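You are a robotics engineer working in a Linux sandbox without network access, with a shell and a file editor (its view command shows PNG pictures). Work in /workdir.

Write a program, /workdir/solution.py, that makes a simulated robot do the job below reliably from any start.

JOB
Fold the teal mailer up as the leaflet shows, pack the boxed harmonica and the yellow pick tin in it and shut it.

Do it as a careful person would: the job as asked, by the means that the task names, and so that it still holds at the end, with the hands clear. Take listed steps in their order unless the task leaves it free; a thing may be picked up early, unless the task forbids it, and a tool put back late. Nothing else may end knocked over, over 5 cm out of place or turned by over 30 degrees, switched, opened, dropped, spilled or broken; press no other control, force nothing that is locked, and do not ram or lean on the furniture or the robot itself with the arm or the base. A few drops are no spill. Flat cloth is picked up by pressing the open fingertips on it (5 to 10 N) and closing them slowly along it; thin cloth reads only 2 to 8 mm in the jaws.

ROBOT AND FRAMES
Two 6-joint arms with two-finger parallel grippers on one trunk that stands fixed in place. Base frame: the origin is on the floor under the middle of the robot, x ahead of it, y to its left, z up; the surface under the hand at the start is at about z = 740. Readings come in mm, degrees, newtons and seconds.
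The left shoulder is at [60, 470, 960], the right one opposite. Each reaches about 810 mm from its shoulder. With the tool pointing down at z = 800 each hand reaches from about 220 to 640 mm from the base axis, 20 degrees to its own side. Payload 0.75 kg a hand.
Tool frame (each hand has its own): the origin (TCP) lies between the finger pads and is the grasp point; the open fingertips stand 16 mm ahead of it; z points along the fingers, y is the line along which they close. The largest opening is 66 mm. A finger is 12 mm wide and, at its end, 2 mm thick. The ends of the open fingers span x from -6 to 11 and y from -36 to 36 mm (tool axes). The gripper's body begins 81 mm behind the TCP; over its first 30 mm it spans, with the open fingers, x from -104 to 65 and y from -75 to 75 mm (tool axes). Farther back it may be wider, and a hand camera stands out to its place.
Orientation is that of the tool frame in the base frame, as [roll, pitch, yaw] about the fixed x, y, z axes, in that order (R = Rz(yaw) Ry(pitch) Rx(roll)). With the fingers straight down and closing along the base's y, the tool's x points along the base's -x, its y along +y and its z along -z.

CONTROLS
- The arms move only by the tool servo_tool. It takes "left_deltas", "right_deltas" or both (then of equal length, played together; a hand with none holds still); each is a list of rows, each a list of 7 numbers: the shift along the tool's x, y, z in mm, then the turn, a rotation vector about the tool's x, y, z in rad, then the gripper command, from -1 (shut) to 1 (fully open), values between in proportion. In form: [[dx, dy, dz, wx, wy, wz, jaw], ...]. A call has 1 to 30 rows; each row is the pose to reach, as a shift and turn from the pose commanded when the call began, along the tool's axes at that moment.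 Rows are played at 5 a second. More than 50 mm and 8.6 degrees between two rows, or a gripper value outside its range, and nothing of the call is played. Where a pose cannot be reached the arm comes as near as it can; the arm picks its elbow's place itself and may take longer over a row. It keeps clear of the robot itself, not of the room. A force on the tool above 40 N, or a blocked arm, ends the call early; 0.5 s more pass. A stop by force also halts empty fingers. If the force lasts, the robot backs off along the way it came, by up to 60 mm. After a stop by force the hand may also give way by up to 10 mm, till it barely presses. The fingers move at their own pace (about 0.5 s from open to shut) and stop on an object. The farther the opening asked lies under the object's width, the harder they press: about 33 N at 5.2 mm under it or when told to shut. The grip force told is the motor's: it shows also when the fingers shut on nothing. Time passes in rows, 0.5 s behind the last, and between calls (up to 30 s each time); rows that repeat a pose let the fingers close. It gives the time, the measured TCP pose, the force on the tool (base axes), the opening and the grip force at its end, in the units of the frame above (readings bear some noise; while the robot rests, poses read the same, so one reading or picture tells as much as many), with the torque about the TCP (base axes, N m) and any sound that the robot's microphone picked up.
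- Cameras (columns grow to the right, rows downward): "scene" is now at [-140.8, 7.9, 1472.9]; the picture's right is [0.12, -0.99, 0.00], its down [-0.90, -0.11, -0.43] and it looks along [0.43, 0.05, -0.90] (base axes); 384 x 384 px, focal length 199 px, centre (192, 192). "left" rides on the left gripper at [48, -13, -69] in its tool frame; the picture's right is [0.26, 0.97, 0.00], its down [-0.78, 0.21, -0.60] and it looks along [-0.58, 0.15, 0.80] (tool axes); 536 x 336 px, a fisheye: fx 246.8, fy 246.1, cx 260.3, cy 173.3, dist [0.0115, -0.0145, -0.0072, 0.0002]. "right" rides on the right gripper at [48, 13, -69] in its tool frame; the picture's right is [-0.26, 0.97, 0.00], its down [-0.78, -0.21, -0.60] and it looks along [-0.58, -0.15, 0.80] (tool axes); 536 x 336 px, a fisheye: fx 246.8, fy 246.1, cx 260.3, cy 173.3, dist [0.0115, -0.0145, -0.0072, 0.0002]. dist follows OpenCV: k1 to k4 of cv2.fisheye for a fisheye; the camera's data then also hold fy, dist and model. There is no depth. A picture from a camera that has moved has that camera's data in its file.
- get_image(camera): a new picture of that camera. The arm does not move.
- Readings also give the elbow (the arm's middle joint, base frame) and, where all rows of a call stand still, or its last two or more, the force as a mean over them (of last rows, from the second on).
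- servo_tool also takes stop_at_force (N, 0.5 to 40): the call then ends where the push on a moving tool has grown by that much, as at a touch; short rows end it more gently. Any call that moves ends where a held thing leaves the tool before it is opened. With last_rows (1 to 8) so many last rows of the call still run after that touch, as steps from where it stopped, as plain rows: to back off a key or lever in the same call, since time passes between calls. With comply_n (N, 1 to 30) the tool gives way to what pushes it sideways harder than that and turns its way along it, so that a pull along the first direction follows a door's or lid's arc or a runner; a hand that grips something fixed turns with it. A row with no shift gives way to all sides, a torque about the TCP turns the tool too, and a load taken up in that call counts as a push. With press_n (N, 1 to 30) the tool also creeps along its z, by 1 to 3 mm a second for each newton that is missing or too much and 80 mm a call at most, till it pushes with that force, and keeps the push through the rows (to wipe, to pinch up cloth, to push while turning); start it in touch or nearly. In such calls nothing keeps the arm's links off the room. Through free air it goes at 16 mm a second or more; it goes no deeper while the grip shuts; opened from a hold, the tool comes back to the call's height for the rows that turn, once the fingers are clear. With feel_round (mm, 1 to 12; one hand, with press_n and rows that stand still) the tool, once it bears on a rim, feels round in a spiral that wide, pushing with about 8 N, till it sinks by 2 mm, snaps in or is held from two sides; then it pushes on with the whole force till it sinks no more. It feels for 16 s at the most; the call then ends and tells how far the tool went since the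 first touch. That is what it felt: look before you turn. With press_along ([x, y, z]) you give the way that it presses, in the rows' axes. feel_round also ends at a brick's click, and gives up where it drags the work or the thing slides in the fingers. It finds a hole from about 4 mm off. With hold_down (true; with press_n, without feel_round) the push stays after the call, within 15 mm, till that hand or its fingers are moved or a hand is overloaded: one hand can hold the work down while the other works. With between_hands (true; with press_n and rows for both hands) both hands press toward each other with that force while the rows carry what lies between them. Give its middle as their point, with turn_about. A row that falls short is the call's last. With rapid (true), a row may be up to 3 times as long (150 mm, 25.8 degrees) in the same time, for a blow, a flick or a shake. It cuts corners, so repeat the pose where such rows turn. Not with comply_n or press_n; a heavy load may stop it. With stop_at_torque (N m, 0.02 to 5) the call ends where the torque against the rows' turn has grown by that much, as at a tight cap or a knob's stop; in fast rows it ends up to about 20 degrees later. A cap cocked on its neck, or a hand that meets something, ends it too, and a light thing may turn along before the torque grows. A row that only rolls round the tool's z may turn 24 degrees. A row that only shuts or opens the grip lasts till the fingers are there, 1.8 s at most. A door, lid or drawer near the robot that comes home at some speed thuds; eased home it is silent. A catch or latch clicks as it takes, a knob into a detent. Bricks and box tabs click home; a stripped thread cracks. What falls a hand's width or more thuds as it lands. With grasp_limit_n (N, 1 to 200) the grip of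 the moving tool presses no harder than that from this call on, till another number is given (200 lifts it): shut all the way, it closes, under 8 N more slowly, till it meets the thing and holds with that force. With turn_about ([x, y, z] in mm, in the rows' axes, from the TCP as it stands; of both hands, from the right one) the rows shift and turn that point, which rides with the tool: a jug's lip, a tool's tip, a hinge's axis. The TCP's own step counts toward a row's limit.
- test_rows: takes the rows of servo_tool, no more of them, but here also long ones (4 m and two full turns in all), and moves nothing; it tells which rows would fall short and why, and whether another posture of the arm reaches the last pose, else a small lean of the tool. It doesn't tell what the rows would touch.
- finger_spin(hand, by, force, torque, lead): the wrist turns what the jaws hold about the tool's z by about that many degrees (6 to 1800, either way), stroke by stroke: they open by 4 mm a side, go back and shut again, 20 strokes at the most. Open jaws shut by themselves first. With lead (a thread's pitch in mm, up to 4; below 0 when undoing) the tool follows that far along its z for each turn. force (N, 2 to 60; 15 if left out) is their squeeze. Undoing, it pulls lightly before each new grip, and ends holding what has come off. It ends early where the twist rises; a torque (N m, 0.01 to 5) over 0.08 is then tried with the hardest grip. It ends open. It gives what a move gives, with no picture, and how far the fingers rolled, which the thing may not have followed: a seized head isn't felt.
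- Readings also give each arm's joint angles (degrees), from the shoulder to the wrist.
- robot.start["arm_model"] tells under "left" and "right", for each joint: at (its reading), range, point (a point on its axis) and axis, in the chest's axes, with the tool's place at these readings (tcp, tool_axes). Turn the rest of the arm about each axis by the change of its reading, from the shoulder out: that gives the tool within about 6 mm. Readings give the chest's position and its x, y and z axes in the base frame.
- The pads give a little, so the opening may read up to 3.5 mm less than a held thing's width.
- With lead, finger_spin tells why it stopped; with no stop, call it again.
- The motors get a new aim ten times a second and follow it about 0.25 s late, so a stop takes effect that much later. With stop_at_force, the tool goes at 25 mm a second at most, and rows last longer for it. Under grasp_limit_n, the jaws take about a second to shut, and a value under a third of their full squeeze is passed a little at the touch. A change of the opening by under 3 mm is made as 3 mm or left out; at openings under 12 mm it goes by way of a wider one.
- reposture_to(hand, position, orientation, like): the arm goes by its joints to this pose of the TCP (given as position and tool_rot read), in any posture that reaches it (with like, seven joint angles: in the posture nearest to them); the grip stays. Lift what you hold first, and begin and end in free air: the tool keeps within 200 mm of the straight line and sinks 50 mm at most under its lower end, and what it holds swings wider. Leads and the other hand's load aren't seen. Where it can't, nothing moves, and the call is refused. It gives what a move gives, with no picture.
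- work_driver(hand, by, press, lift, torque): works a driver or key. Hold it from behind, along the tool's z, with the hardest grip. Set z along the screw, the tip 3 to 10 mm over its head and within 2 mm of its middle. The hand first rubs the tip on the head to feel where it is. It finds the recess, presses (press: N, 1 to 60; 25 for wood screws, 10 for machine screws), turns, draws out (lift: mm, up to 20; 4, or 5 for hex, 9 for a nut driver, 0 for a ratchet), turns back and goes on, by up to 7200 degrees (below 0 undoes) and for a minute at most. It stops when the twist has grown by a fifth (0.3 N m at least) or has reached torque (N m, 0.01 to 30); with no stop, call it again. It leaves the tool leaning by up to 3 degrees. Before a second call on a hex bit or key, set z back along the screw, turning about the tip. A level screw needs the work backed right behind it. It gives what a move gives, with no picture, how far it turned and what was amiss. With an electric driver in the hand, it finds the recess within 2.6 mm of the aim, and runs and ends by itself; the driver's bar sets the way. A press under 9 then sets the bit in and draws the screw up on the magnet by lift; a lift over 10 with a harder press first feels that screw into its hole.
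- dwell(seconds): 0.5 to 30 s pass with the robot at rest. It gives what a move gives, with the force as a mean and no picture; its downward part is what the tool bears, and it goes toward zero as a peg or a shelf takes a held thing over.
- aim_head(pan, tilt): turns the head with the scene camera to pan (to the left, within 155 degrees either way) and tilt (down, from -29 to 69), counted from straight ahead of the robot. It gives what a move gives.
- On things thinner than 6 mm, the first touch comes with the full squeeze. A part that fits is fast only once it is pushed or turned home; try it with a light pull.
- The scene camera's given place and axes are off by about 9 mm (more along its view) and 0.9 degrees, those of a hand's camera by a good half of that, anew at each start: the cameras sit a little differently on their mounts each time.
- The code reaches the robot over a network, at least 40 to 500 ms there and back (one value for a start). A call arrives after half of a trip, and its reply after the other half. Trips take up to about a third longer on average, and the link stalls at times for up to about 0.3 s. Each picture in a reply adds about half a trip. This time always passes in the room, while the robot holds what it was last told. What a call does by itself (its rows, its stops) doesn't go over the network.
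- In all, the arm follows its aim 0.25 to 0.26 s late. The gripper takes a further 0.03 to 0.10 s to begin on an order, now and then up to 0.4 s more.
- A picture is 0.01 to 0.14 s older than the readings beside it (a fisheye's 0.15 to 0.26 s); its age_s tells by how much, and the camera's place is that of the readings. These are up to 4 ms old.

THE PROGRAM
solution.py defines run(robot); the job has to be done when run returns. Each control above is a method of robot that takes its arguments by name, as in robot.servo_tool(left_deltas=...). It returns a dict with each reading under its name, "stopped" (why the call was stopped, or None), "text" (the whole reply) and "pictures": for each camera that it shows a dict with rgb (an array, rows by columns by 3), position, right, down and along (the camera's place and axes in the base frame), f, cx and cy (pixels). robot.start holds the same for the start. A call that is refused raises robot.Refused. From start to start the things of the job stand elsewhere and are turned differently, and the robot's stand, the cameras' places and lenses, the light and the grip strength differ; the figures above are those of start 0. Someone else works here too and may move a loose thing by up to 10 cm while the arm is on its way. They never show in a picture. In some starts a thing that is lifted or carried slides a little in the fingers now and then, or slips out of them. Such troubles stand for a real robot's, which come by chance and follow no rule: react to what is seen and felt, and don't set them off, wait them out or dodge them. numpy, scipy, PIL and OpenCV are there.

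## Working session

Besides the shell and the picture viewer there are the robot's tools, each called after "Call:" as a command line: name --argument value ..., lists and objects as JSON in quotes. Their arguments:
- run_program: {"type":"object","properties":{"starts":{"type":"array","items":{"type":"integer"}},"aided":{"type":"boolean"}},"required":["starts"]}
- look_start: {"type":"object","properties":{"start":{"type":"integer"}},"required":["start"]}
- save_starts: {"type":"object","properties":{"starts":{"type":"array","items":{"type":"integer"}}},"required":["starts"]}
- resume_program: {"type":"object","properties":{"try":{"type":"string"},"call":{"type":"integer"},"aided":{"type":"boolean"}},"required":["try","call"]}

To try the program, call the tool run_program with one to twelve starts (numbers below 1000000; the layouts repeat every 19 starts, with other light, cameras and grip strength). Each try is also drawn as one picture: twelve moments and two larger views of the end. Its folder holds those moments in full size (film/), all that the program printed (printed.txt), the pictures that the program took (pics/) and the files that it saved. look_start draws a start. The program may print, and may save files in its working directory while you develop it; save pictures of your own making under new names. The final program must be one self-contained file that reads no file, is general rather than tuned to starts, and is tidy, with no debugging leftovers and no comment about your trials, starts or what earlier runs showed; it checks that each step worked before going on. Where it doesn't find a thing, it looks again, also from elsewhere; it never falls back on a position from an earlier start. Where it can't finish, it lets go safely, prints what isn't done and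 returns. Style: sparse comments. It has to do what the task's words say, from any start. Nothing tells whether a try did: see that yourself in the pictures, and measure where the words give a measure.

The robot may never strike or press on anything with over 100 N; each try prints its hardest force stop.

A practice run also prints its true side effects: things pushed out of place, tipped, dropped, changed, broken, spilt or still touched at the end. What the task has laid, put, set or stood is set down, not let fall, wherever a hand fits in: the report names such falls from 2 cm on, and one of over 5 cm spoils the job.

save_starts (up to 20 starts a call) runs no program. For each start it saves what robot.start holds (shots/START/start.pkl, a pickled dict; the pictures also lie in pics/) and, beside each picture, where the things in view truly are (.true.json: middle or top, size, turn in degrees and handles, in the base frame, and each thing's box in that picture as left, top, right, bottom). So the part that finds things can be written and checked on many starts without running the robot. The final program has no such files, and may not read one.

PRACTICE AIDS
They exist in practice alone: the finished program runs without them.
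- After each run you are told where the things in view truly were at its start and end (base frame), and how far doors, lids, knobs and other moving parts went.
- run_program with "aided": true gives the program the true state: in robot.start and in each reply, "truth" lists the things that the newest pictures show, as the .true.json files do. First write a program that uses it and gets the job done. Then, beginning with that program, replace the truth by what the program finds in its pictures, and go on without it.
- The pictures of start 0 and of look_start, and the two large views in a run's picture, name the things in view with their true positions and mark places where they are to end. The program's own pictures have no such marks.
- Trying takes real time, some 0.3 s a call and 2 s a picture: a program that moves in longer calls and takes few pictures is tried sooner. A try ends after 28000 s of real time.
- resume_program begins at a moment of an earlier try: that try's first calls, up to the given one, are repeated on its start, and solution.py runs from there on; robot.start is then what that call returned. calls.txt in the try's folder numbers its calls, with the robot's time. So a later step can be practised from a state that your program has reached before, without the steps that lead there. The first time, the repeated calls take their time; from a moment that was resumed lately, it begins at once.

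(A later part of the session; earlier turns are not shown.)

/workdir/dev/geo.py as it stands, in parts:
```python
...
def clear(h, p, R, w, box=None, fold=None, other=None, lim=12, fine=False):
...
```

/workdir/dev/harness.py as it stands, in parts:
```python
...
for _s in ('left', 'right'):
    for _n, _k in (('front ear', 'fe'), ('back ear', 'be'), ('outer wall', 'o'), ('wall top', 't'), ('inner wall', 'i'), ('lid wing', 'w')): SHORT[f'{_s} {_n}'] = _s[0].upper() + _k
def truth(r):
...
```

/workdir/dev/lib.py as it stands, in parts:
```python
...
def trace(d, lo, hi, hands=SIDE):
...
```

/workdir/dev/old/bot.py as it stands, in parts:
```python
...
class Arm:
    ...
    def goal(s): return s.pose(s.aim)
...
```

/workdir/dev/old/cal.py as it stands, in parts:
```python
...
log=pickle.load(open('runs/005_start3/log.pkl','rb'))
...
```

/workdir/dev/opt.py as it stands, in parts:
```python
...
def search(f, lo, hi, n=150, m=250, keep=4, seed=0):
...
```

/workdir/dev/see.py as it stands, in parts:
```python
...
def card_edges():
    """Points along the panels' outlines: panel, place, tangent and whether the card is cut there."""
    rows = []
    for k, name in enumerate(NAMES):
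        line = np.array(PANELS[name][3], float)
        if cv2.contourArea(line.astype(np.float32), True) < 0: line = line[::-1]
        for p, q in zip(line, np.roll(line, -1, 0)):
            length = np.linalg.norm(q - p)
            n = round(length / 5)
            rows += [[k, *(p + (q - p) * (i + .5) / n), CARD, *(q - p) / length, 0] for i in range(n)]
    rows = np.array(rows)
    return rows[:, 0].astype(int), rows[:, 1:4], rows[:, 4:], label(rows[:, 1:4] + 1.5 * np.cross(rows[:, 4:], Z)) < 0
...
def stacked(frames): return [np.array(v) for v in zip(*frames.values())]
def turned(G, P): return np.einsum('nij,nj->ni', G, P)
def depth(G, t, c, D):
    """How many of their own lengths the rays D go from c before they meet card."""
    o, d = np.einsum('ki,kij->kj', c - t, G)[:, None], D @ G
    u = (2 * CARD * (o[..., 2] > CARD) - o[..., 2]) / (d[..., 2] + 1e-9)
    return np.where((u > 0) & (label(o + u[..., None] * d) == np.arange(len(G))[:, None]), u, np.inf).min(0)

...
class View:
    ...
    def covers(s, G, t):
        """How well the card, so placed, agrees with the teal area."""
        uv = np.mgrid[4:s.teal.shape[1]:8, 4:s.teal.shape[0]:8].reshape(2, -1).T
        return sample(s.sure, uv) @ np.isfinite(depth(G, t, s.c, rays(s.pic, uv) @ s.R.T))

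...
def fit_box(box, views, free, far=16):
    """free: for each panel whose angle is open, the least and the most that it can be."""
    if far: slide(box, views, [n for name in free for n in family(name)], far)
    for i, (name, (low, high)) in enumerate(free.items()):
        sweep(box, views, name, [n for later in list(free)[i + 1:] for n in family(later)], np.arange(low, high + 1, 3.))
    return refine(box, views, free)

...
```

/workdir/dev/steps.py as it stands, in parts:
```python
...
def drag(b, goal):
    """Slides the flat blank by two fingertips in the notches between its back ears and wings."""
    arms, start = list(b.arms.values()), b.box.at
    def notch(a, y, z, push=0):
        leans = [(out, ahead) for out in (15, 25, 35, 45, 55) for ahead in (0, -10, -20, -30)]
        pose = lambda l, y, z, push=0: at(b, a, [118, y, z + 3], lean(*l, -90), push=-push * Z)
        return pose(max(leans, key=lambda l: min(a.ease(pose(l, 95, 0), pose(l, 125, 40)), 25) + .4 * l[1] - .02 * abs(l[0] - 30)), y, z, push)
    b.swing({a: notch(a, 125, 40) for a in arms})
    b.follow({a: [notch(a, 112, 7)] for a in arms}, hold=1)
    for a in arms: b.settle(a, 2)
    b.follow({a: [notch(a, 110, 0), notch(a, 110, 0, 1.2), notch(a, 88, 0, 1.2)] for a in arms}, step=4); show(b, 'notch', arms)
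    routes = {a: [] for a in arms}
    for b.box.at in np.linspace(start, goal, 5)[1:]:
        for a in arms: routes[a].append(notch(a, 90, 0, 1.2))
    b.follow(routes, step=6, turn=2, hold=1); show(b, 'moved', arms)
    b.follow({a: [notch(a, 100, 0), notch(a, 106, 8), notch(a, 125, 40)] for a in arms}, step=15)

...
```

```bash
mkdir -p /workdir/dev/old && cd /workdir/dev && cp base.py cam.py vis.py bot.py box.py see.py cal.py steps.py harness.py e1.py old/ && cat > p1.py <<'E'
"""Folds the teal mailer, packs the harmonica and the pick tin in it and shuts it.

Lengths are in mm and angles in degrees. The mailer's frame lies in the middle of its base, with x toward the lid.
"""
import math
import re
from collections import namedtuple

import cv2
import numpy as np
from scipy.ndimage import map_coordinates
from scipy.optimize import least_squares
from scipy.spatial.transform import Rotation

X, Y, Z = np.eye(3)
SIDE = {'left': 1, 'right': -1}
TABLE = 740.0
OPEN, SHUT = 66.0, 0.0


class Trouble(Exception):
    """A move did not work out."""


# Geometry

def sin(deg):
    return math.sin(math.radians(deg))


def cos(deg):
    return math.cos(math.radians(deg))


def norm(v):
    return np.linalg.norm(v, axis=-1)


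def rodr(v):
    return cv2.Rodrigues(np.asarray(v, float))[0]


def rot(axis, deg):
    return rodr(np.asarray(axis, float) / norm(axis) * math.radians(deg))


def rpy(angles):
    return Rotation.from_euler('xyz', angles, degrees=True).as_matrix()


def rotvec(R):
    return Rotation.from_matrix(R).as_rotvec()


def angle(Ra, Rb):
    return math.degrees(norm(rotvec(Ra.T @ Rb)))


def yawed(degrees):
    return Rotation.from_rotvec(np.outer(degrees, Z), degrees=True).as_matrix()


def tool(spin):
    return rot(Z, spin) @ np.diag([-1.0, 1.0, -1.0])


def lean(out, ahead, spin):
    """The left tool's axes: spun about its length, its top leant toward the lid and then to its own side."""
    return rot(X, -out) @ rot(Y, ahead) @ tool(spin)


class Pose(namedtuple('Pose', 'p R gap push', defaults=(OPEN, np.zeros(3)))):
    """The point between the fingertips, the tool's axes, the opening and the force put on the work."""

    def but(self, **changes):
        return self._replace(**changes)

    def moved(self, shift):
        return self._replace(p=self.p + shift)

    def back(self, distance):
        return self.moved(-distance * self.R[:, 2])

    def toward(self, other, steps):
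        turn = rotvec(self.R.T @ other.R)
        return [Pose(self.p + t * (other.p - self.p), self.R @ rodr(t * turn), self.gap + t * (other.gap - self.gap),
                     self.push + t * (other.push - self.push)) for t in np.arange(1, steps + 1) / steps]


# The arms

TIP = np.array([3.6, 0, 15.7])
WRIST_AXES = np.array([[0, 0, 1.0], [0, 1, 0], [-1, 0, 0]])
LOW, HIGH = np.array([-170, -100, 22, -171, 4, -172]), np.array([170, 68, 176, 171, 123, 172])
STIFFNESS = np.array([1.3, 3.5, 4.4, .75, 2.0, .2])
SLACK = np.array([[.32, .85, .45, .14, .11, .22], [.32, .5, .55, .25, .11, .3]])


def shoulder(side):
    return np.array([60, 470 * side, 960.0])


def forward(side, q):
    """The TCP, its axes, the elbow and the wrist."""
    upper = rot(Z, -side * q[0]) @ rot(Y, q[1])
    lower = upper @ rot(Y, q[2] - 90)
    elbow = shoulder(side) + upper @ [59.55, 0, 300]
    wrist = elbow + 300 * lower[:, 0]
    R = lower @ rot(X, -side * q[3]) @ rot(Y, q[4]) @ rot(X, -side * q[5]) @ WRIST_AXES
    return wrist + 199.7 * R[:, 2], R, elbow, wrist


def inverse(side, p, R):
    w = p - 199.7 * R[:, 2] - shoulder(side)
    upper, crook = math.hypot(59.55, 300), math.atan2(59.55, 300)
    bend = (w @ w - upper ** 2 - 300 ** 2) / (2 * upper * 300)
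    if abs(bend) > 1:
        return None
    bend = math.acos(bend)
    lift = math.atan2(norm(w[:2]), w[2]) - math.atan2(300 * math.sin(bend), upper + 300 * math.cos(bend))
    yaw, q1, q2 = np.degrees([math.atan2(w[1], w[0]), lift - crook, bend + crook])
    M = (rot(Z, yaw) @ rot(Y, q1 + q2 - 90)).T @ R @ WRIST_AXES.T
    q3, q4, q5 = np.degrees([math.atan2(M[1, 0], -M[2, 0]), math.acos(np.clip(M[0, 0], -1, 1)),
                             math.atan2(M[0, 1], M[0, 2])])
    return np.array([-side * yaw, q1, q2, -side * q3, q4, -side * q5])


def hand_parts(gap):
    """Corners of the hand's convex parts, in the tool's axes from between the fingertips."""
    def block(xs, ys, zs):
        return [(x, y, -z) for x in xs for y in ys for z in zs]
    parts = [block((-19, 14), (-75, 75), (96, 122)), block((-108, -24), (-23, 23), (113, 171)),
             block((32, 62), (-26, 26), (80, 108)), block((-31, 26), (-33, 33), (122, 330))]
    finger = [((-5, 5), (0, 2), 0), ((-20, 13), (4, 20), 40), ((-24, 16), (5, 36), 52),
              ((-26, 17), (7, 42), 75), ((-28, 18), (8, 44), 97)]
    for side in (1, -1):
        cuts = [block(xs, [side * (gap / 2 + y) for y in ys], [z]) for xs, ys, z in finger]
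        parts += [p + q for p, q in zip(cuts, cuts[1:])]
    return np.array(parts, float)


def camera_of(pic):
    return np.array(pic['position'], float), np.array([pic['right'], pic['down'], pic['along']], float).T


def nominal_mount(side):
    right, along = np.array([.256 * side, .9667, 0]), np.array([-.5768, .1528 * side, .8025])
    right /= norm(right)
    along -= right * (along @ right)
    along /= norm(along)
    return np.array([48, -13 * side, -69.]), np.array([right, np.cross(along, right), along]).T


class Arm:
    """One arm, with the offsets of its joints and a model of their softness and friction."""

    def __init__(self, name, start):
        self.name, self.side = name, SIDE[name]
        self.offsets, self.shift = np.zeros(6), np.zeros(3)
        p, angles = np.array(start[name + '_position'], float), np.array(start[name + '_tool_rot'])
        c, C = camera_of(start['pictures'][name])
        self.told_mount = (c - p) @ rpy(angles), rpy(angles).T @ C
        self.mount = nominal_mount(self.side)
        self.read(start)
        self.aim, self.way, self.slack, self.unsure = self.q, np.ones(6), SLACK.copy(), False
        self.wish = self.q + self.give(self.q, 0 * Z)
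        self.command = Pose(forward(self.side, self.wish)[0], rpy(90 * np.round(angles / 90)))
        self.goal = self.pose()

    def read(self, reply):
        q = inverse(self.side, np.array(reply[self.name + '_position']), rpy(reply[self.name + '_tool_rot']))
        self.q = np.delete(reply[self.name + '_joint angles'], 2) if q is None else q
        self.width = reply[self.name + '_grip_width']

    def pose(self, q=None):
        p, R = forward(self.side, (self.q if q is None else q) + self.offsets)[:2]
        return Pose(p + self.shift + R @ TIP, R, self.width)

    def camera(self, q):
        w = self.pose(q)
        return w.p + w.R @ (self.mount[0] - TIP), w.R @ self.mount[1]

    def error(self):
        return self.pose().p - self.goal.p

    def joints(self, w):
        q = inverse(self.side, w.p - w.R @ TIP - self.shift, w.R)
        if q is not None and ((LOW < q - self.offsets) & (q - self.offsets < HIGH)).all():
            return q - self.offsets
        return None

    def ease(self, *poses):
        """How many degrees the joints keep from their limits over these poses."""
        Q = [self.joints(w) for w in poses]
        if any(q is None for q in Q):
            return -99
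        return min(np.minimum(q - LOW, (HIGH - q) * [1, 3, 1, 1, 1, 1]).min() for q in Q)

    def carry(self, q, p, gap):
        """Keeps the wrist joints of q and brings the fingertips as near to p as the arm can."""
        for _ in range(3):
            now = self.pose(q).p
            J = np.array([self.pose(q + e).p - now for e in np.eye(6)[:3]])
            q = np.clip(q + np.r_[np.linalg.solve(J @ J.T + .3 * np.eye(3), J @ (p - now)), 0, 0, 0], LOW, HIGH)
        return q, self.pose(q).but(gap=gap)

    def give(self, q, push):
        """How far the soft joints yield to the arm's weight and to a push on the work."""
        def work(q):
            p, R, elbow, wrist = forward(self.side, q)
            return 3 * p[2] + 4.5 * wrist[2] + 4 * elbow[2] + push @ (p + R @ TIP)
        return (np.array([work(q + .01 * e) for e in np.eye(6)]) - work(q)) / math.radians(10) / STIFFNESS

    def order(self, q, gap):
        return Pose(*forward(self.side, q)[:2], gap)

    def friction(self):
        return np.where(self.way > 0, self.slack[1], -self.slack[0])

    def lead(self, q, w):
        """The command that brings the joints to q against their give and friction."""
        self.aim, self.goal = q, w
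        wish = q + self.give(q, w.push)
        moves = abs(wish - self.wish) > .03
        self.way = np.where(moves, np.sign(wish - self.wish), self.way)
        self.wish = np.where(moves, wish, self.wish)
        return self.order(wish + self.friction(), w.gap)

    def relax(self):
        """After a stop the robot commands each arm to just bear its own weight."""
        q = self.q + self.give(self.q, 0 * Z) + (self.slack[1] - self.slack[0]) / 2
        self.command, self.unsure = self.order(q, self.command.gap), True

    def learn(self, gain):
        """Adapts the friction, or after a stop the command itself, to where the arm came to rest in free air."""
        if self.unsure or norm(self.error()) > 7:
            self.command = self.order(self.wish + self.friction() + self.q - self.aim, self.command.gap)
            self.unsure = False
            return
        k = (self.way > 0).astype(int), np.arange(6)
        lag = np.clip((self.aim - self.q) * self.way, -.6, .6)
        self.slack[k] = np.clip(self.slack[k] + gain * lag, SLACK[k] - .4, SLACK[k] + .5)


def spaced(last, rows):
    """Fills in rows wherever a step is longer than the robot takes."""
    filled = []
    for row in rows:
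        n = math.ceil(max(max(norm(w.p - u.p) / 46, angle(u.R, w.R) / 8.2, 1) for u, w in zip(last, row)))
        filled += zip(*[u.toward(w, n) for u, w in zip(last, row)])
        last = row
    return filled


class Bot:
    """Both arms, and what is known of the mailer and of the hold on it."""

    def __init__(self, robot):
        self.robot = robot
        self.arms = self.left, self.right = [Arm(name, robot.start) for name in SIDE]
        self.box, self.loose = None, {}
        self.holder, self.held, self.anchor = None, None, None
        self.clicks = 0

    def other(self, a):
        return self.right if a is self.left else self.left

    def call(self, name, **options):
        try:
            return getattr(self.robot, name)(**options)
        except self.robot.Refused as why:
            for a in self.arms:
                a.relax()
            raise Trouble(str(why))

    def play(self, paths, **options):
        """paths: for each arm, rows of joint angles with the pose that they stand for."""
        rows = list(zip(*[[a.lead(q, w) for q, w in path] for a, path in paths.items()]))
        while rows:
            rows = spaced([a.command for a in paths], rows)
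            for a, column in zip(paths, zip(*rows[:30])):
                u, a.command = a.command, column[-1]
                options[a.name + '_deltas'] = [
                    np.r_[(w.p - u.p) @ u.R, rotvec(u.R.T @ w.R), np.clip(w.gap / 33 - 1, -1, 1)].tolist()
                    for w in column]
            reply = self.call('servo_tool', **options)
            self.clicks += reply['text'].count('click')
            for a in self.arms:
                a.read(reply)
            stop = reply['stopped']
            if not stop:
                rows = rows[30:]
                continue
            for a in self.arms:
                a.relax()
            row = re.search(r'row (\d+)', stop)
            # Card that slides off a finger counts as a lost grip; the jaws' opening tells a real one.
            if not row or 'left the tool' not in stop:
                raise Trouble(stop)
            rows = rows[max(1, int(row[1]) - 1):]

    def swing(self, targets, hold=1):
        """Moves through free air: the fingertips on a straight line, the wrist joint by joint."""
        ends = {a: a.joints(w) for a, w in targets.items()}
        if any(q is None for q in ends.values()):
            raise Trouble('a pose is out of reach')
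        n = math.ceil(max(max(norm(w.p - a.goal.p) / 30, abs(ends[a] - a.aim)[3:].sum() / 7, 1)
                          for a, w in targets.items()))
        paths = {}
        for a, w in targets.items():
            line = zip(np.linspace(a.aim, ends[a], n + 1), np.linspace(a.pose(a.aim).p, w.p, n + 1))
            path = [a.carry(q, p, w.gap) for q, p in line]
            paths[a] = path[1:] + path[-1:] * hold
        self.play(paths)
        if hold:
            for a in targets:
                a.learn(.25)

    def follow(self, routes, step=25, turn=5, hold=0, **options):
        """routes: for each arm, an equal number of poses to pass on straight lines."""
        last, poses = [a.goal for a in routes], []
        for legs in zip(*routes.values()):
            n = max(max(norm(w.p - u.p) / step, angle(u.R, w.R) / turn, norm(w.push - u.push) / 4, 1)
                    for u, w in zip(last, legs))
            poses += zip(*[u.toward(w, math.ceil(n - 1e-6)) for u, w in zip(last, legs)])
            last = legs
        paths = {a: [(a.joints(w), w) for w in column] for a, column in zip(routes, zip(*poses))}
        if any(q is None for path in paths.values() for q, _ in path):
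            raise Trouble('a path is out of reach')
        self.play({a: path + path[-1:] * hold for a, path in paths.items()}, **options)

    def go(self, a, *route, **options):
        self.follow({a: route}, **options)

    def settle(self, a, within=1.6):
        for _ in range(3):
            if norm(a.error()) < within:
                break
            a.learn(.5)
            a.way = np.where(abs(a.aim - a.q) > .12, np.sign(a.aim - a.q), a.way)
            self.play({a: [(a.aim, a.goal)]})

    def reach(self, a, w, within=2, **options):
        self.go(a, w, hold=1, **options)
        self.settle(a, within)

    def insist(self, a):
        """Pushes on as hard as it takes to bring the fingertips to their goal."""
        way = a.goal.push / norm(a.goal.push)
        soft = (a.pose(a.aim + a.give(a.aim, way) - a.give(a.aim, 0 * Z)).p - a.pose(a.aim).p) @ way
        for _ in range(3):
            more = np.clip(-.8 * a.error() @ way / soft, -1, 2.5)
            self.go(a, a.goal.but(push=a.goal.push + more * way), hold=6)

    def picture(self, a):
        """A picture of the hand's camera, with the joint angles at which it was taken."""
        pic = self.call('get_image', camera=a.name)['pictures'][a.name]
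        c, C = camera_of(pic)
        R = Rotation.from_matrix(C @ a.told_mount[1].T).as_matrix()
        q = inverse(a.side, c - R @ a.told_mount[0], R)
        return dict(pic, q=a.q if q is None else q)

    def view(self, a=None):
        """The view of a hand's camera, or else of the head's."""
        pic = self.picture(a) if a else self.call('get_image', camera='scene')['pictures']['scene']
        return View(pic, *(a.camera(pic['q']) if a else camera_of(pic)), [arm.pose() for arm in self.arms])
E
cat > p2.py <<'E'


# The mailer

CARD = 1.5


def mirrored(half):
    return half + [(x, -y) for x, y in half[::-1]]


def cut_panels():
    """For each panel: its parent, a point of its crease, the way from there into it, and its outline on the blank."""
    panels = {
        'base': (None, None, None, mirrored([(-53.5, 88.3), (53.5, 88.3)])),
        'front': ('base', (-53.5, 0), (-1, 0),
                  mirrored([(-104.5, 3), (-108, 8.5), (-114.6, 10.5), (-114.6, 84.8), (-53.5, 84.8)])),
        'back': ('base', (53.5, 0), (1, 0), mirrored([(53.5, 84.8), (114.6, 84.8)])),
        'lid': ('back', (114.6, 0), (1, 0), mirrored([(114.6, 77), (218.5, 77)])),
        'tuck': ('lid', (218.5, 0), (1, 0),
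                 mirrored([(218.5, 72.3), (253, 72.3), (261, 70.8), (267.4, 66.5), (271.8, 60), (273.3, 52)]))}
    ear = [(57, 84.8), (61, 134), (98, 134), (111.5, 110), (113, 84.8)]
    wing = [(118, 77), (120, 87), (124, 96), (131, 106), (140, 114.5), (150, 121.7), (162, 129), (194, 129),
            (211.5, 80), (212, 77)]
    for hand, side in SIDE.items():
        for name, parent, crease, line in (
                ('front ear', 'front', 84.8, [(-x, y) for x, y in ear]),
                ('back ear', 'back', 84.8, ear),
                ('outer', 'base', 88.3, [(-55, 88.3), (-55, 149.2), (55, 149.2), (55, 88.3)]),
                ('top', hand + ' outer', 149.2, [(-52, 149.2), (-51.5, 156.3), (51.5, 156.3), (52, 149.2)]),
                ('inner', hand + ' top', 156.3, [(-51.5, 156.3), (-48, 216), (48, 216), (51.5, 156.3)]),
                ('wing', 'lid', 77, wing)):
            panels[f'{hand} {name}'] = parent, (0, side * crease), (0, side), [(x, side * y) for x, y in line]
    return panels


PANELS = cut_panels()
NAMES = list(PANELS)


def family(*names):
    return [n for name in names for n in (name, *family(*(child for child in NAMES if PANELS[child][0] == name)))]


def panel_map():
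    labels = np.full((500, 500), -1, np.int16)
    for k, name in enumerate(NAMES):
        corners = (np.array(PANELS[name][3])[:, ::-1] + [250, 170]) * 8
        cv2.fillPoly(labels, [corners.round().astype(np.int32)], k, shift=3)
    return labels


PANEL_MAP = panel_map()


def panel_at(P):
    i = np.clip(P[..., :2] + [170.5, 250.5], 0, 499).astype(int)
    return PANEL_MAP[i[..., 0], i[..., 1]]


def card_edges():
    """Points along the panels' outlines: panel, place, tangent and whether the card is cut there."""
    rows = []
    for k, name in enumerate(NAMES):
        line = np.array(PANELS[name][3], float)
        if cv2.contourArea(line.astype(np.float32), True) < 0:
            line = line[::-1]
        for p, q in zip(line, np.roll(line, -1, 0)):
            n = round(norm(q - p) / 5)
            rows += [[k, *(p + (q - p) * (i + .5) / n), CARD, *(q - p) / norm(q - p), 0] for i in range(n)]
    rows = np.array(rows)
    P, T = rows[:, 1:4], rows[:, 4:]
    return rows[:, 0].astype(int), P, T, panel_at(P + 1.5 * np.cross(T, Z)) < 0


EDGE_PANEL, EDGE_POINT, EDGE_WAY, EDGE_CUT = card_edges()


def turned(G, P):
    return np.einsum('nij,nj->ni', G, P)


class Box:
    """The mailer's place (x, y, yaw) and the angle of each crease."""

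    def __init__(self, at, fold=None):
        self.at = np.array(at, float)
        self.fold = dict(fold or dict.fromkeys(NAMES[1:], 0.0))

    def base(self):
        return rot(Z, self.at[2]), np.array([*self.at[:2], TABLE])

    def frames(self, fold=None):
        """Turns and shifts that take each panel from the flat blank to its place in the room."""
        fold, frames = {**self.fold, **(fold or {})}, {'base': self.base()}
        for name in NAMES[1:]:
            parent, crease, way, _ = PANELS[name]
            (G, t), H, p = frames[parent], rot([way[1], -way[0], 0], fold[name]), np.array([*crease, CARD])
            frames[name] = G @ H, t + G @ (p - H @ p)
        return [np.array(column) for column in zip(*frames.values())]

    def panel(self, name, fold=None):
        return [column[NAMES.index(name)] for column in self.frames(fold)]

    def upright(self, name, **fold):
        """A frame on the panel's crease whose axes are the mailer's while the panel stands upright."""
        G, t = self.panel(name, fold)
        return G @ rot(Y, 90), t + G @ [*PANELS[name][1], CARD]

    def local(self, p):
        G, t = self.base()
        return (p - t) @ G

    def clearance(self, w):
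        G, t = self.frames()
        P = (turned(G[EDGE_PANEL], EDGE_POINT) + t[EDGE_PANEL] - w.p) @ w.R
        return min(norm(P - np.clip(P, part.min(0), part.max(0))).min() for part in hand_parts(w.gap))


# Seeing

def project(pic, P):
    """Pixels of points given in the camera's axes."""
    r = norm(P[..., :2]) + 1e-9
    if 'dist' in pic:
        t = np.arctan2(r, P[..., 2])
        scale = t * np.polyval([*pic['dist'][3::-1], 1], np.minimum(t * t, 2.2)) / r
    else:
        scale = 1 / np.maximum(P[..., 2], 1)
    return P[..., :2] * scale[..., None] * [pic['f'], pic.get('fy', pic['f'])] + [pic['cx'], pic['cy']]


def fisheye_rays(pic, uv):
    flat = (uv - [pic['cx'], pic['cy']]) / [pic['f'], pic['fy']]
    t = r = norm(flat) + 1e-9
    for _ in range(8):
        t = r / np.polyval([*pic['dist'][3::-1], 1], np.minimum(t * t, 2.2))
    return np.c_[flat * (np.sin(t) / r)[:, None], np.cos(t)]


def sample(image, uv):
    return map_coordinates(image, [uv[..., 1], uv[..., 0]], order=1, mode='nearest')


def normals(pic, c, R, P, tangent, out):
    uv = project(pic, (P - c) @ R)
    t, o = (project(pic, (P + .1 * way - c) @ R) - uv for way in (tangent, out))
    n = np.c_[t[:, 1], -t[:, 0]] / (norm(t)[:, None] + 1e-12)
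    return uv, n * np.where((n * o).sum(1) < 0, -1, 1)[:, None]


def depth(G, t, c, D):
    """How many of their own lengths the rays D go from c before they meet card."""
    o, d = np.einsum('ki,kij->kj', c - t, G)[:, None], D @ G
    u = (2 * CARD * (o[..., 2] > CARD) - o[..., 2]) / (d[..., 2] + 1e-9)
    return np.where((u > 0) & (panel_at(o + u[..., None] * d) == np.arange(len(G))[:, None]), u, np.inf).min(0)


class View:
    """A picture with its camera's place, how teal it is, and where no hand hides the room."""

    def __init__(self, pic, c, R, hands=()):
        self.pic, self.c, self.R = pic, c, R
        self.rgb = cv2.GaussianBlur(pic['rgb'].astype(np.float32), (0, 0), .7)
        self.chroma = (self.rgb[..., 1] + self.rgb[..., 2]) / 2 - self.rgb[..., 0]
        self.teal = self.chroma / (self.rgb.sum(2) + 40)
        self.light = cv2.blur(self.rgb.max(2), (3, 3))
        hidden = np.zeros(self.teal.shape, np.uint8)
        for w in hands:
            for part in hand_parts(w.gap) @ w.R.T + w.p:
                P = np.concatenate([part * k + part[:, None] * (1 - k) for k in (.25, .5)]).reshape(-1, 3)
                if ((P - c) @ R[:, 2]).min() > 5:
                    cv2.fillConvexPoly(hidden, cv2.convexHull(self.pixels(P).astype(np.int32)), 1)
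        self.known = (1 - cv2.dilate(hidden, np.ones((9, 9)))).astype(np.float32) * (self.light > 14)
        self.known[[0, -1]] = self.known[:, [0, -1]] = 0
        vote = np.clip((self.teal - .08) / .05, -1.0 * (self.light > 35), 1)
        self.vote = cv2.GaussianBlur(vote * self.known, (0, 0), 2)

    def pixels(self, P, slip=np.zeros(6)):
        return project(self.pic, (P - self.c - slip[:3]) @ (rodr(slip[3:] / 200) @ self.R))

    def expect(self, G, t, slip=np.zeros(6)):
        """The edge points at which teal should end: panel, place on the blank, pixel and outward normal."""
        Gk, tk = G[EDGE_PANEL], t[EDGE_PANEL]
        P = EDGE_POINT + np.outer(np.sign(((self.c - tk) * Gk[..., 2]).sum(1) - CARD), CARD * Z)
        D, T = turned(Gk, P) + tk - self.c, turned(Gk, EDGE_WAY)
        out, far = np.cross(T, Gk[..., 2]), norm(D)
        pixel = np.cross(T, D)
        pixel *= (np.sign((pixel * out).sum(1)) * far / self.pic['f'] / (norm(pixel) + 1e-9))[:, None]
        brown = EDGE_CUT & (-(D * out).sum(1) * 2 * CARD * self.pic['f'] / far ** 2 > 1.5)
        shown = (depth(G, t, self.c, D - .7 * out) > 1 - 1 / far) & np.isfinite(depth(G, t, self.c, D - 5 * pixel))
        beyond = np.minimum(depth(G, t, self.c, D + .8 * pixel + .7 * out), depth(G, t, self.c, D + 4 * pixel))
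        in_sight = (D @ self.R[:, 2] > .4 * far) & (D[:, 0] + self.c[0] > 170)
        k = shown & in_sight & (np.isinf(beyond) | brown & (beyond > 1))
        uv = self.pixels(self.c + D[k], slip)
        n = self.pixels(self.c + D[k] + pixel[k], slip) - uv
        return EDGE_PANEL[k], P[k], uv, n / norm(n)[:, None]

    def match(self, uv, n, reach):
        """For each pixel: how far along its normal teal ends, whether it does, and whether that can be told."""
        steps = np.arange(-reach - 3, reach + 3.1, .5)
        line = uv[:, None] + n[:, None] * steps[:, None]
        teal, chroma, known = (sample(image, line) for image in (self.teal, self.chroma, self.known))

        def by(values, shift):
            return values[:, 6 + shift:len(steps) - 6 + shift]
        inside, outside = by(teal, -5), np.minimum(by(teal, 2), by(teal, 4))
        edge = (inside > .1) & (outside < np.minimum(inside - .1, .1)) & (by(known, 0) > .5)
        drop = (by(chroma, -2) - by(chroma, 2)) * edge
        best = (drop * (1 - .6 * (steps[6:-6] / reach) ** 2)).argmax(1)
        known = known[:, abs(steps + 1.25) < 1.5].min(1) > .5
        found = known & (drop.max(1) > 3)
        return steps[6:-6][best], found, found | known & (sample(self.light, uv - 3 * n) > 35)

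    def covers(self, G, t):
        """How well the card, so placed, agrees with the teal area."""
        uv = np.mgrid[4:self.teal.shape[1]:8, 4:self.teal.shape[0]:8].reshape(2, -1).T
        return sample(self.vote, uv) @ np.isfinite(depth(G, t, self.c, fisheye_rays(self.pic, uv) @ self.R.T))


def among(panels, names):
    return np.isin(panels, [NAMES.index(name) for name in names])


def slide(box, views, skip, far):
    """Tries the mailer at many places round its own and keeps the one at which its outline fits best."""
    G, t = box.frames()
    n = min(round(far / 4), 18)
    steps, yaws = np.linspace(-far, far, 2 * n + 1), np.linspace(-.35 * far, .35 * far, 2 * math.ceil(.55 * n) + 1)
    grid = np.stack(np.meshgrid(steps, steps, yaws), -1).reshape(-1, 3)
    score = -.05 * norm(grid)
    for v in views:
        k, P, _, normal = v.expect(G, t)
        use = np.flatnonzero(~among(k, skip))[::2 + n // 8]
        Q = (turned(G[k], P) + t[k] - t[0])[use]
        uv = v.pixels(Q @ yawed(grid[:, 2]).transpose(0, 2, 1) + t[0] + grid[:, None] * [1, 1, 0])
        score += (sample(v.vote, uv - 5 * normal[use]) - sample(v.vote, uv + 5 * normal[use])).sum(1)
    box.at = box.at + grid[score.argmax()]


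def sweep(box, views, name, skip, angles):
    """Tries a panel at many angles and keeps the one at which edges and teal area fit best."""
    def score(deg):
        total, (G, t) = -.04 * abs(deg - box.fold[name]), box.frames({name: deg})
        for v in views:
            k, _, uv, n = v.expect(G, t)
            off, found, told = v.match(uv, n, 5)
            total += v.covers(G, t) + (found * (1.5 - abs(off) / 10) - .5 * told) @ ~among(k, skip)
        return total
    box.fold[name] = max(angles, key=score)


def refine(box, views, free):
    """Fits place, angles and small slips of the cameras to the edges; gives the points found and those looked for."""
    x = prior = np.r_[box.at, list(box.fold.values()), np.zeros(6 * len(views))]
    spread = np.r_[15, 15, 10, [20 if name in free else 1 for name in box.fold], np.ones(6 * len(views))]

    def unpack(x):
        return Box(x[:3], dict(zip(box.fold, x[3:]))), x[3 + len(box.fold):].reshape(-1, 6)

    def moved(x):
        guess, slips = unpack(x)
        G, t = guess.frames()
        return np.concatenate([((v.pixels(turned(G[k], P) + t[k], slip) - uv) * n).sum(1)
                               for v, slip, (k, P, uv, n) in zip(views, slips, edges)])
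    for reach in (9, 6, 4, 3):
        guess, slips = unpack(x)
        edges = [v.expect(*guess.frames(), slip) for v, slip in zip(views, slips)]
        off, found, told = np.hstack([v.match(uv, n, reach) for v, (_, _, uv, n) in zip(views, edges)])
        J, step = np.array([moved(x + .1 * e) for e in np.eye(len(x))]).T * 10, 0 * x
        for _ in range(6):
            Jw = J.T * found / (2 + 2 * ((J @ step - off) * 3 / reach) ** 2)
            step = np.linalg.solve(Jw @ J + np.diag(spread ** -2.), Jw @ off + (prior - x) / spread ** 2)
        x = x + step
    box.at = x[:3]
    box.fold.update({name: deg for name, deg in unpack(x)[0].fold.items() if name in free})
    return found @ (abs(J @ step - off) < 1.8), told.sum()


def fit_box(box, views, free, far):
    """free: for each panel whose angle is open, the least and the most that it can be."""
    slide(box, views, family(*(name for name, (low, high) in free.items() if high - low > 20)), far)
    for i, (name, (low, high)) in enumerate(free.items()):
        sweep(box, views, name, family(*list(free)[i + 1:]), np.arange(low, high + 1, 3.))
    return refine(box, views, free)


def see(b, arms):
    """Brings the mailer's place and the angles of its loose panels up to date."""
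    views = [b.view(a) for a in arms]
    for far in (16, 48, 125):
        box = Box(b.box.at, b.box.fold)
        found, sought = fit_box(box, views, b.loose, far)
        seen(b, box, views, far, found, sought)  #D
        if found > max(30, .7 * sought):
            b.box = box
            return
    raise Trouble('the mailer does not look as it should')


def oblong(length, width):
    half = [(x, width / 2, 0, 1) for x in np.linspace(-.42, .42, 7) * length]
    half += [(length / 2, y, 1, 0) for y in np.linspace(-.3, .3, 4) * width]
    return np.r_[half, -np.array(half)]


def disc(radius):
    return np.array([[radius * cos(t), radius * sin(t), cos(t), sin(t)] for t in range(0, 360, 18)])


# rim: points with their normals; tint: how hue and brightness tell the thing from the wood round it.
Thing = namedtuple('Thing', 'rim height width yaws tint')
HARMONICA = Thing(oblong(108, 34), 21, 34, range(0, 180, 15), (-4, 0))
TIN = Thing(disc(25), 16, 50, [0], (8, 2))


def locate(thing, view, low, high, floor=TABLE):
    """Where between the corners low and high the thing's outline stands out best: a score and (x, y, yaw)."""
    r, g, b = view.rgb.transpose(2, 0, 1)
    hue = (g - b) / np.maximum(r - b, 1)
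    warm = (r - b > .06 * (r + g + b + 30)) & (hue < .95)
    like = thing.tint[0] * np.where(warm, np.maximum(hue, -.1), .45) + thing.tint[1] * np.log(r + 20)

    def best(xs, ys, yaws, inset, sharpness):
        grid = np.stack(np.meshgrid(xs, ys, yaws), -1).reshape(-1, 3)
        turn = yawed(grid[:, 2]).transpose(0, 2, 1)[:, :2]
        P, n = thing.rim[:, :2] @ turn + grid[:, None] * [1, 1, 0], thing.rim[:, 2:] @ turn
        P[..., 2] = floor + thing.height * (((view.c - P) * n).sum(2) < 0)
        inner, outer = view.pixels(P - inset * n), view.pixels(P + inset * n)
        known = sample(view.known, inner) * sample(view.known, outer)
        rise = np.clip(sample(like, inner) - sample(like, outer), -1, 1) * sample(1.0 * warm, inner)
        weight = np.maximum(known.sum(1), .8 * len(thing.rim))
        mean = (known * rise).sum(1) / weight
        score = mean - .5 * np.sqrt((known * (rise - mean[:, None]) ** 2).sum(1) / weight)
        return score.max(), np.average(grid, 0, np.exp((score - score.max()) * sharpness))
    at = best(np.arange(low[0], high[0], 6), np.arange(low[1], high[1], 6), thing.yaws, 7, 1e4)[1]
    for step, inset in ((1.5, 3.5), (.7, 2.5)):
        at = best(*(at[:, None] + np.outer([1, 1, 1.6], np.arange(-5, 6) * step)), inset, 100)[1]
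    return best(*at[:, None], 5, 1)[0], at


# Measuring the arms against the flat blank

RIM = EDGE_CUT & (panel_at(EDGE_POINT + 7 * np.cross(EDGE_WAY, Z)) < 0)
OUTLOOKS = [((-40, 170, 190), (0, 0), -50), ((10, 110, 110), (.1, -.25), -130), ((20, 30, 120), (.3, -.7), -170),
            ((0, 40, 130), (.2, -.6), 0), ((-60, 60, 110), (-.35, -.35), 10), ((60, 170, 100), (-.2, .15), -70),
            ((-30, -10, 110), (0, -.4), -90)]
E
python3 - <<'E'
s=open('/workdir/dev/p2.py').read()
s=s.replace("RIM = EDGE_CUT & (panel_at(EDGE_POINT + 7 * np.cross(EDGE_WAY, Z)) < 0)\n","""# Stretches of the blank's left half whose edges stand clear.
OUTLINE = [[(-114.7, 12), (-114.7, 84)], [(-113, 87), (-111.5, 110), (-98, 134), (-61, 134)], [(-55, 137), (-55, 148)],
           [(-51.5, 152), (-48, 216), (-38, 216)], [(-18, 216), (18, 216)], [(38, 216), (48, 216), (51.5, 152)],
           [(55, 148), (55, 137)], [(61, 134), (98, 134), (111.5, 110), (112.5, 94)],
           [(124, 96), (131, 106), (140, 114.5), (150, 121.7), (162, 129), (194, 129), (211.5, 80)],
           [(222, 72.3), (253, 72.3), (261, 70.8), (267.4, 66.5), (271.8, 60), (273.3, 52), (273.3, 0)]]
# Where each hand looks from: place over the table, slant of the fingers and spin.
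""")
s+='''

def finger_edges():
    """Points on the outlines of the open fingers, with tangents and outward ways."""
    rows = []
    for s in (1, -1):
        rows += [([-1.23 - .365 * k, s * (33 + .102 * k), 15.7 - k], [-.365, s * .102, -1], -X)
                 for k in np.linspace(2, 50, 17)]
        rows += [([8.5 + .204 * k, s * (35.25 + .426 * k), 15.7 - k], [.204, s * .426, -1], X)
                 for k in np.linspace(2, 30, 15)]
        rows += [([k, s * 33, 15.7], X, Z) for k in np.linspace(.7, 6.6, 8)]
    return np.array(rows).transpose(1, 0, 2)


def fit_mount(a, pics):
    """Where the camera sits on the hand, from the fingers' outlines."""
    (c, R), pic, (P, T, O) = nominal_mount(a.side), pics[0], finger_edges()
    light = np.mean([p['rgb'].max(2).astype(np.float32) for p in pics], 0)
    coarse, fine = np.log(cv2.GaussianBlur(light, (0, 0), 1) + 20), cv2.GaussianBlur(light, (0, 0), .7)
    n = normals(pic, c, R, P, T, O)[1][::2]
    grid = np.mgrid[-14:15, -14:15, -14:15].reshape(3, -1).T
    uv = project(pic, (P[::2] - c - grid[:, None]) @ R)
    score = np.clip(sample(coarse, uv + 2.5 * n) - sample(coarse, uv - 2.5 * n), -.3, .5).mean(1)
    x = np.r_[grid[score.argmax()], 0., 0, 0]

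    def mount(x):
        return c + x[:3], rodr(x[3:] / 400) @ R

    def misses(x):
        c, R = mount(x)
        return np.r_[((project(pic, (P - c) @ R) - edge) * n).sum(1) * found, x * [.05, .05, .05, .2, .2, .2]]
    for reach in (6, 3, 2):
        uv, n = normals(pic, *mount(x), P, T, O)
        steps = np.arange(-reach - 1, reach + 1.01, .2)
        values = sample(fine, uv[:, None] + n[:, None] * steps[:, None])
        rise = values[:, 10:] - values[:, :-10]
        k = rise.argmax(1)
        found, edge = (rise.max(1) > 12) & (k > 0) & (k < rise.shape[1] - 1), uv + n * steps[5:-5][k][:, None]
        x = least_squares(misses, x, loss='cauchy', f_scale=.5).x
    note('mount', a.name, np.mean(found & (abs(misses(x)[:len(P)]) < 1)).round(2), x[:3].round(1))  #D
    return mount(x)


def match_blank(view, yaws, cell=4):
    """The place (x, y, yaw) at which the flat blank covers most teal and least wood."""
    xs, ys = np.arange(-100, 860, cell), np.arange(-480, 480, cell)
    P = np.stack([*np.meshgrid(xs, ys, indexing='ij'), np.full((len(xs), len(ys)), TABLE + 2)], -1)
    ahead = (P - view.c) @ view.R[:, 2] > .3 * norm(P - view.c)
    teal = sample(view.teal * view.known, view.pixels(P)) * ahead
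    votes = (1.0 * (teal > .06) - (teal < -.06)).astype(np.float32)
    shape, n, tries = np.array(mirrored(sum(OUTLINE, []))), 310 // cell, []
    for yaw in yaws:
        mask = np.zeros((2 * n + 1, 2 * n + 1), np.uint8)
        corners = (shape @ rot(Z, yaw)[:2, :2].T / cell + n)[:, ::-1] * 16
        cv2.fillPoly(mask, [corners.round().astype(np.int32)], 1, shift=4)
        kernel = (2.0 * mask - cv2.dilate(mask, np.ones((17, 17)))).astype(np.float32)
        score = cv2.filter2D(votes, -1, kernel, borderType=cv2.BORDER_CONSTANT) / abs(kernel).sum()
        i, j = np.unravel_index(score.argmax(), score.shape)
        tries.append((score[i, j], xs[i], ys[j], yaw))
    return np.array(max(tries)[1:], float)


def blank_outline():
    rows = []
    for line in map(np.array, OUTLINE):
        for p, q in zip(line, line[1:]):
            n, (tx, ty) = max(1, int(norm(q - p) / 4)), (q - p) / norm(q - p)
            for x, y in p + np.outer((np.arange(n) + .5) / n, q - p):
                rows += [([x, y, 2 * CARD], [tx, ty, 0]), ([x, -y, 2 * CARD], [-tx, ty, 0])]
    P, T = np.array(rows).transpose(1, 0, 2)
    return P, T, np.cross(Z, T)


def trace_blank(view, box):
    """Points of the blank's outline with the pixels and normals at which the picture shows them."""
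    (G, t), (P, T, O) = box.base(), blank_outline()
    c, R = (view.c - t) @ G, G.T @ view.R

    def misses(x):
        return ((project(view.pic, (Q[found] - c - x[:3]) @ (rodr(x[3:] / 300) @ R)) - edge[found]) * n[found]).sum(1)
    for reach in (30, 20, 12, 8, 5, 4, 3):
        Q = P - np.outer(((c - P) * O).sum(1) > 0, CARD * Z)
        uv, n = normals(view.pic, c, R, Q, T, O)
        steps = np.arange(-reach - 3, reach + 3.01, .25)
        teal = sample(view.teal * view.known, uv[:, None] + n[:, None] * steps[:, None])
        drop = (teal[:, 8:-16] - teal[:, 16:-8]) * ((teal[:, :-24] > .05) & (teal[:, 24:] < -.05))
        found, edge = drop.max(1) > .04, uv + n * steps[12:-12][drop.argmax(1)][:, None]
        if found.sum() < 20:
            return [], [], []
        x = least_squares(lambda x: np.r_[misses(x), .1 * x], np.zeros(6), loss='soft_l1',
                          f_scale=max(reach / 8, .5)).x
        good = abs(misses(x)) < 1.2
        c, R = c + x[:3], rodr(x[3:] / 300) @ R
    return Q[found][good], edge[found][good], n[found][good]


def outlook(a, near, place, slant, spin):
    way = np.array([slant[0], a.side * slant[1], -1])
    tilt = rot(np.cross(-Z, way), math.degrees(math.atan(norm(slant)))) if any(slant) else np.eye(3)
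    p = np.array([np.clip(near[0] + 30, 340, 370), .5 * near[1], TABLE]) + np.multiply(place, [1, a.side, 1])
    poses = [Pose(p + a.side * out * Y, tilt @ tool(a.side * spin)) for out in range(0, 200, 5)]
    return next((w for w in poses if a.joints(w) is not None), poses[0])


def calibrate(b):
    """Finds the blank, and from each hand's pictures of it the offsets of that arm's joints."""
    near, traces = match_blank(b.view(), range(-180, 180, 3)), []
    for a in b.arms:
        o, pics = b.other(a), []
        b.swing({o: Pose(np.array([350, o.side * 320, 980.]), tool(-o.side * 50))}, hold=0)
        for spot in OUTLOOKS:
            b.swing({a: outlook(a, near, *spot)}, hold=2)
            pics.append(b.picture(a))
        a.mount = fit_mount(a, pics)
        for pic in pics:
            view = View(pic, *a.camera(pic['q']))
            Q, uv, n = trace_blank(view, Box(match_blank(view, near[2] + np.arange(-12, 13, 3))))
            if len(Q) > 80:
                traces.append((a, pic, Q, uv, n))
    if min(sum(trace[0] is a for trace in traces) for a in b.arms) < 4:
        raise Trouble('the hands do not see enough of the blank')

    def misses(x):
        (G, t), parts = Box(x[:3]).base(), [.5 * x[3:]]
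        for a, own in zip(b.arms, x[3:].reshape(2, 9)):
            a.offsets, a.shift = own[:6], own[6:]
        for a, pic, Q, uv, n in traces:
            c, R = a.camera(pic['q'])
            parts.append(((project(pic, (Q @ G.T + t - c) @ R) - uv) * n).sum(1))
        return parts
    x = np.r_[near, np.zeros(18)]
    for loss in ('linear', 'soft_l1'):
        x = least_squares(lambda x: np.concatenate(misses(x)), x, loss=loss).x
    worst = max(np.median(abs(part)) for part in misses(x)[1:])
    note('cal', len(traces), round(worst, 2), near, x.round(1))  #D
    # A blank that was moved between the pictures leaves misses or offsets that no arm has.
    sound = worst < 1.5 and abs(x[3:].reshape(2, 9)[:, 6:]).max() < 15
    misses(x * sound)
    for a in b.arms:
        a.goal = a.pose(a.aim)
    if not sound:
        raise Trouble('the pictures of the blank disagree')
    b.box = Box(x[:3])
'''
open('/workdir/dev/p2.py','w').write(s)
E
grep -h "^cal" -A1 ../runs/048_start*/printed.txt | cut -c1-250
```

```text
cal 0.3421256637419111 [328.79  65.47 -28.46  -0.21   0.36  -0.87   1.55  -0.07   0.31  -0.03   2.71   0.36  -0.66   0.13  -0.5    0.91   0.21  -2.42   0.03  -2.71  -0.6 ]
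MARK cal 35
--
cal 0.41519313068279556 [246.91 -19.74  -2.7   -1.38   0.04  -1.     2.97   0.9    0.83   0.08   2.56  -1.06   0.26  -0.12  -0.73  -0.76  -1.05   0.57  -0.08  -2.56  -3.49]
MARK cal 35
--
cal 0.3444396399472399 [376.09  14.96  33.82   0.11   0.07   0.18   0.49  -3.24   3.29  -0.04   0.2    1.2   -0.59  -0.29   0.62   0.87  -2.08  -0.57   0.04  -0.2    2.26]
MARK cal 35
```

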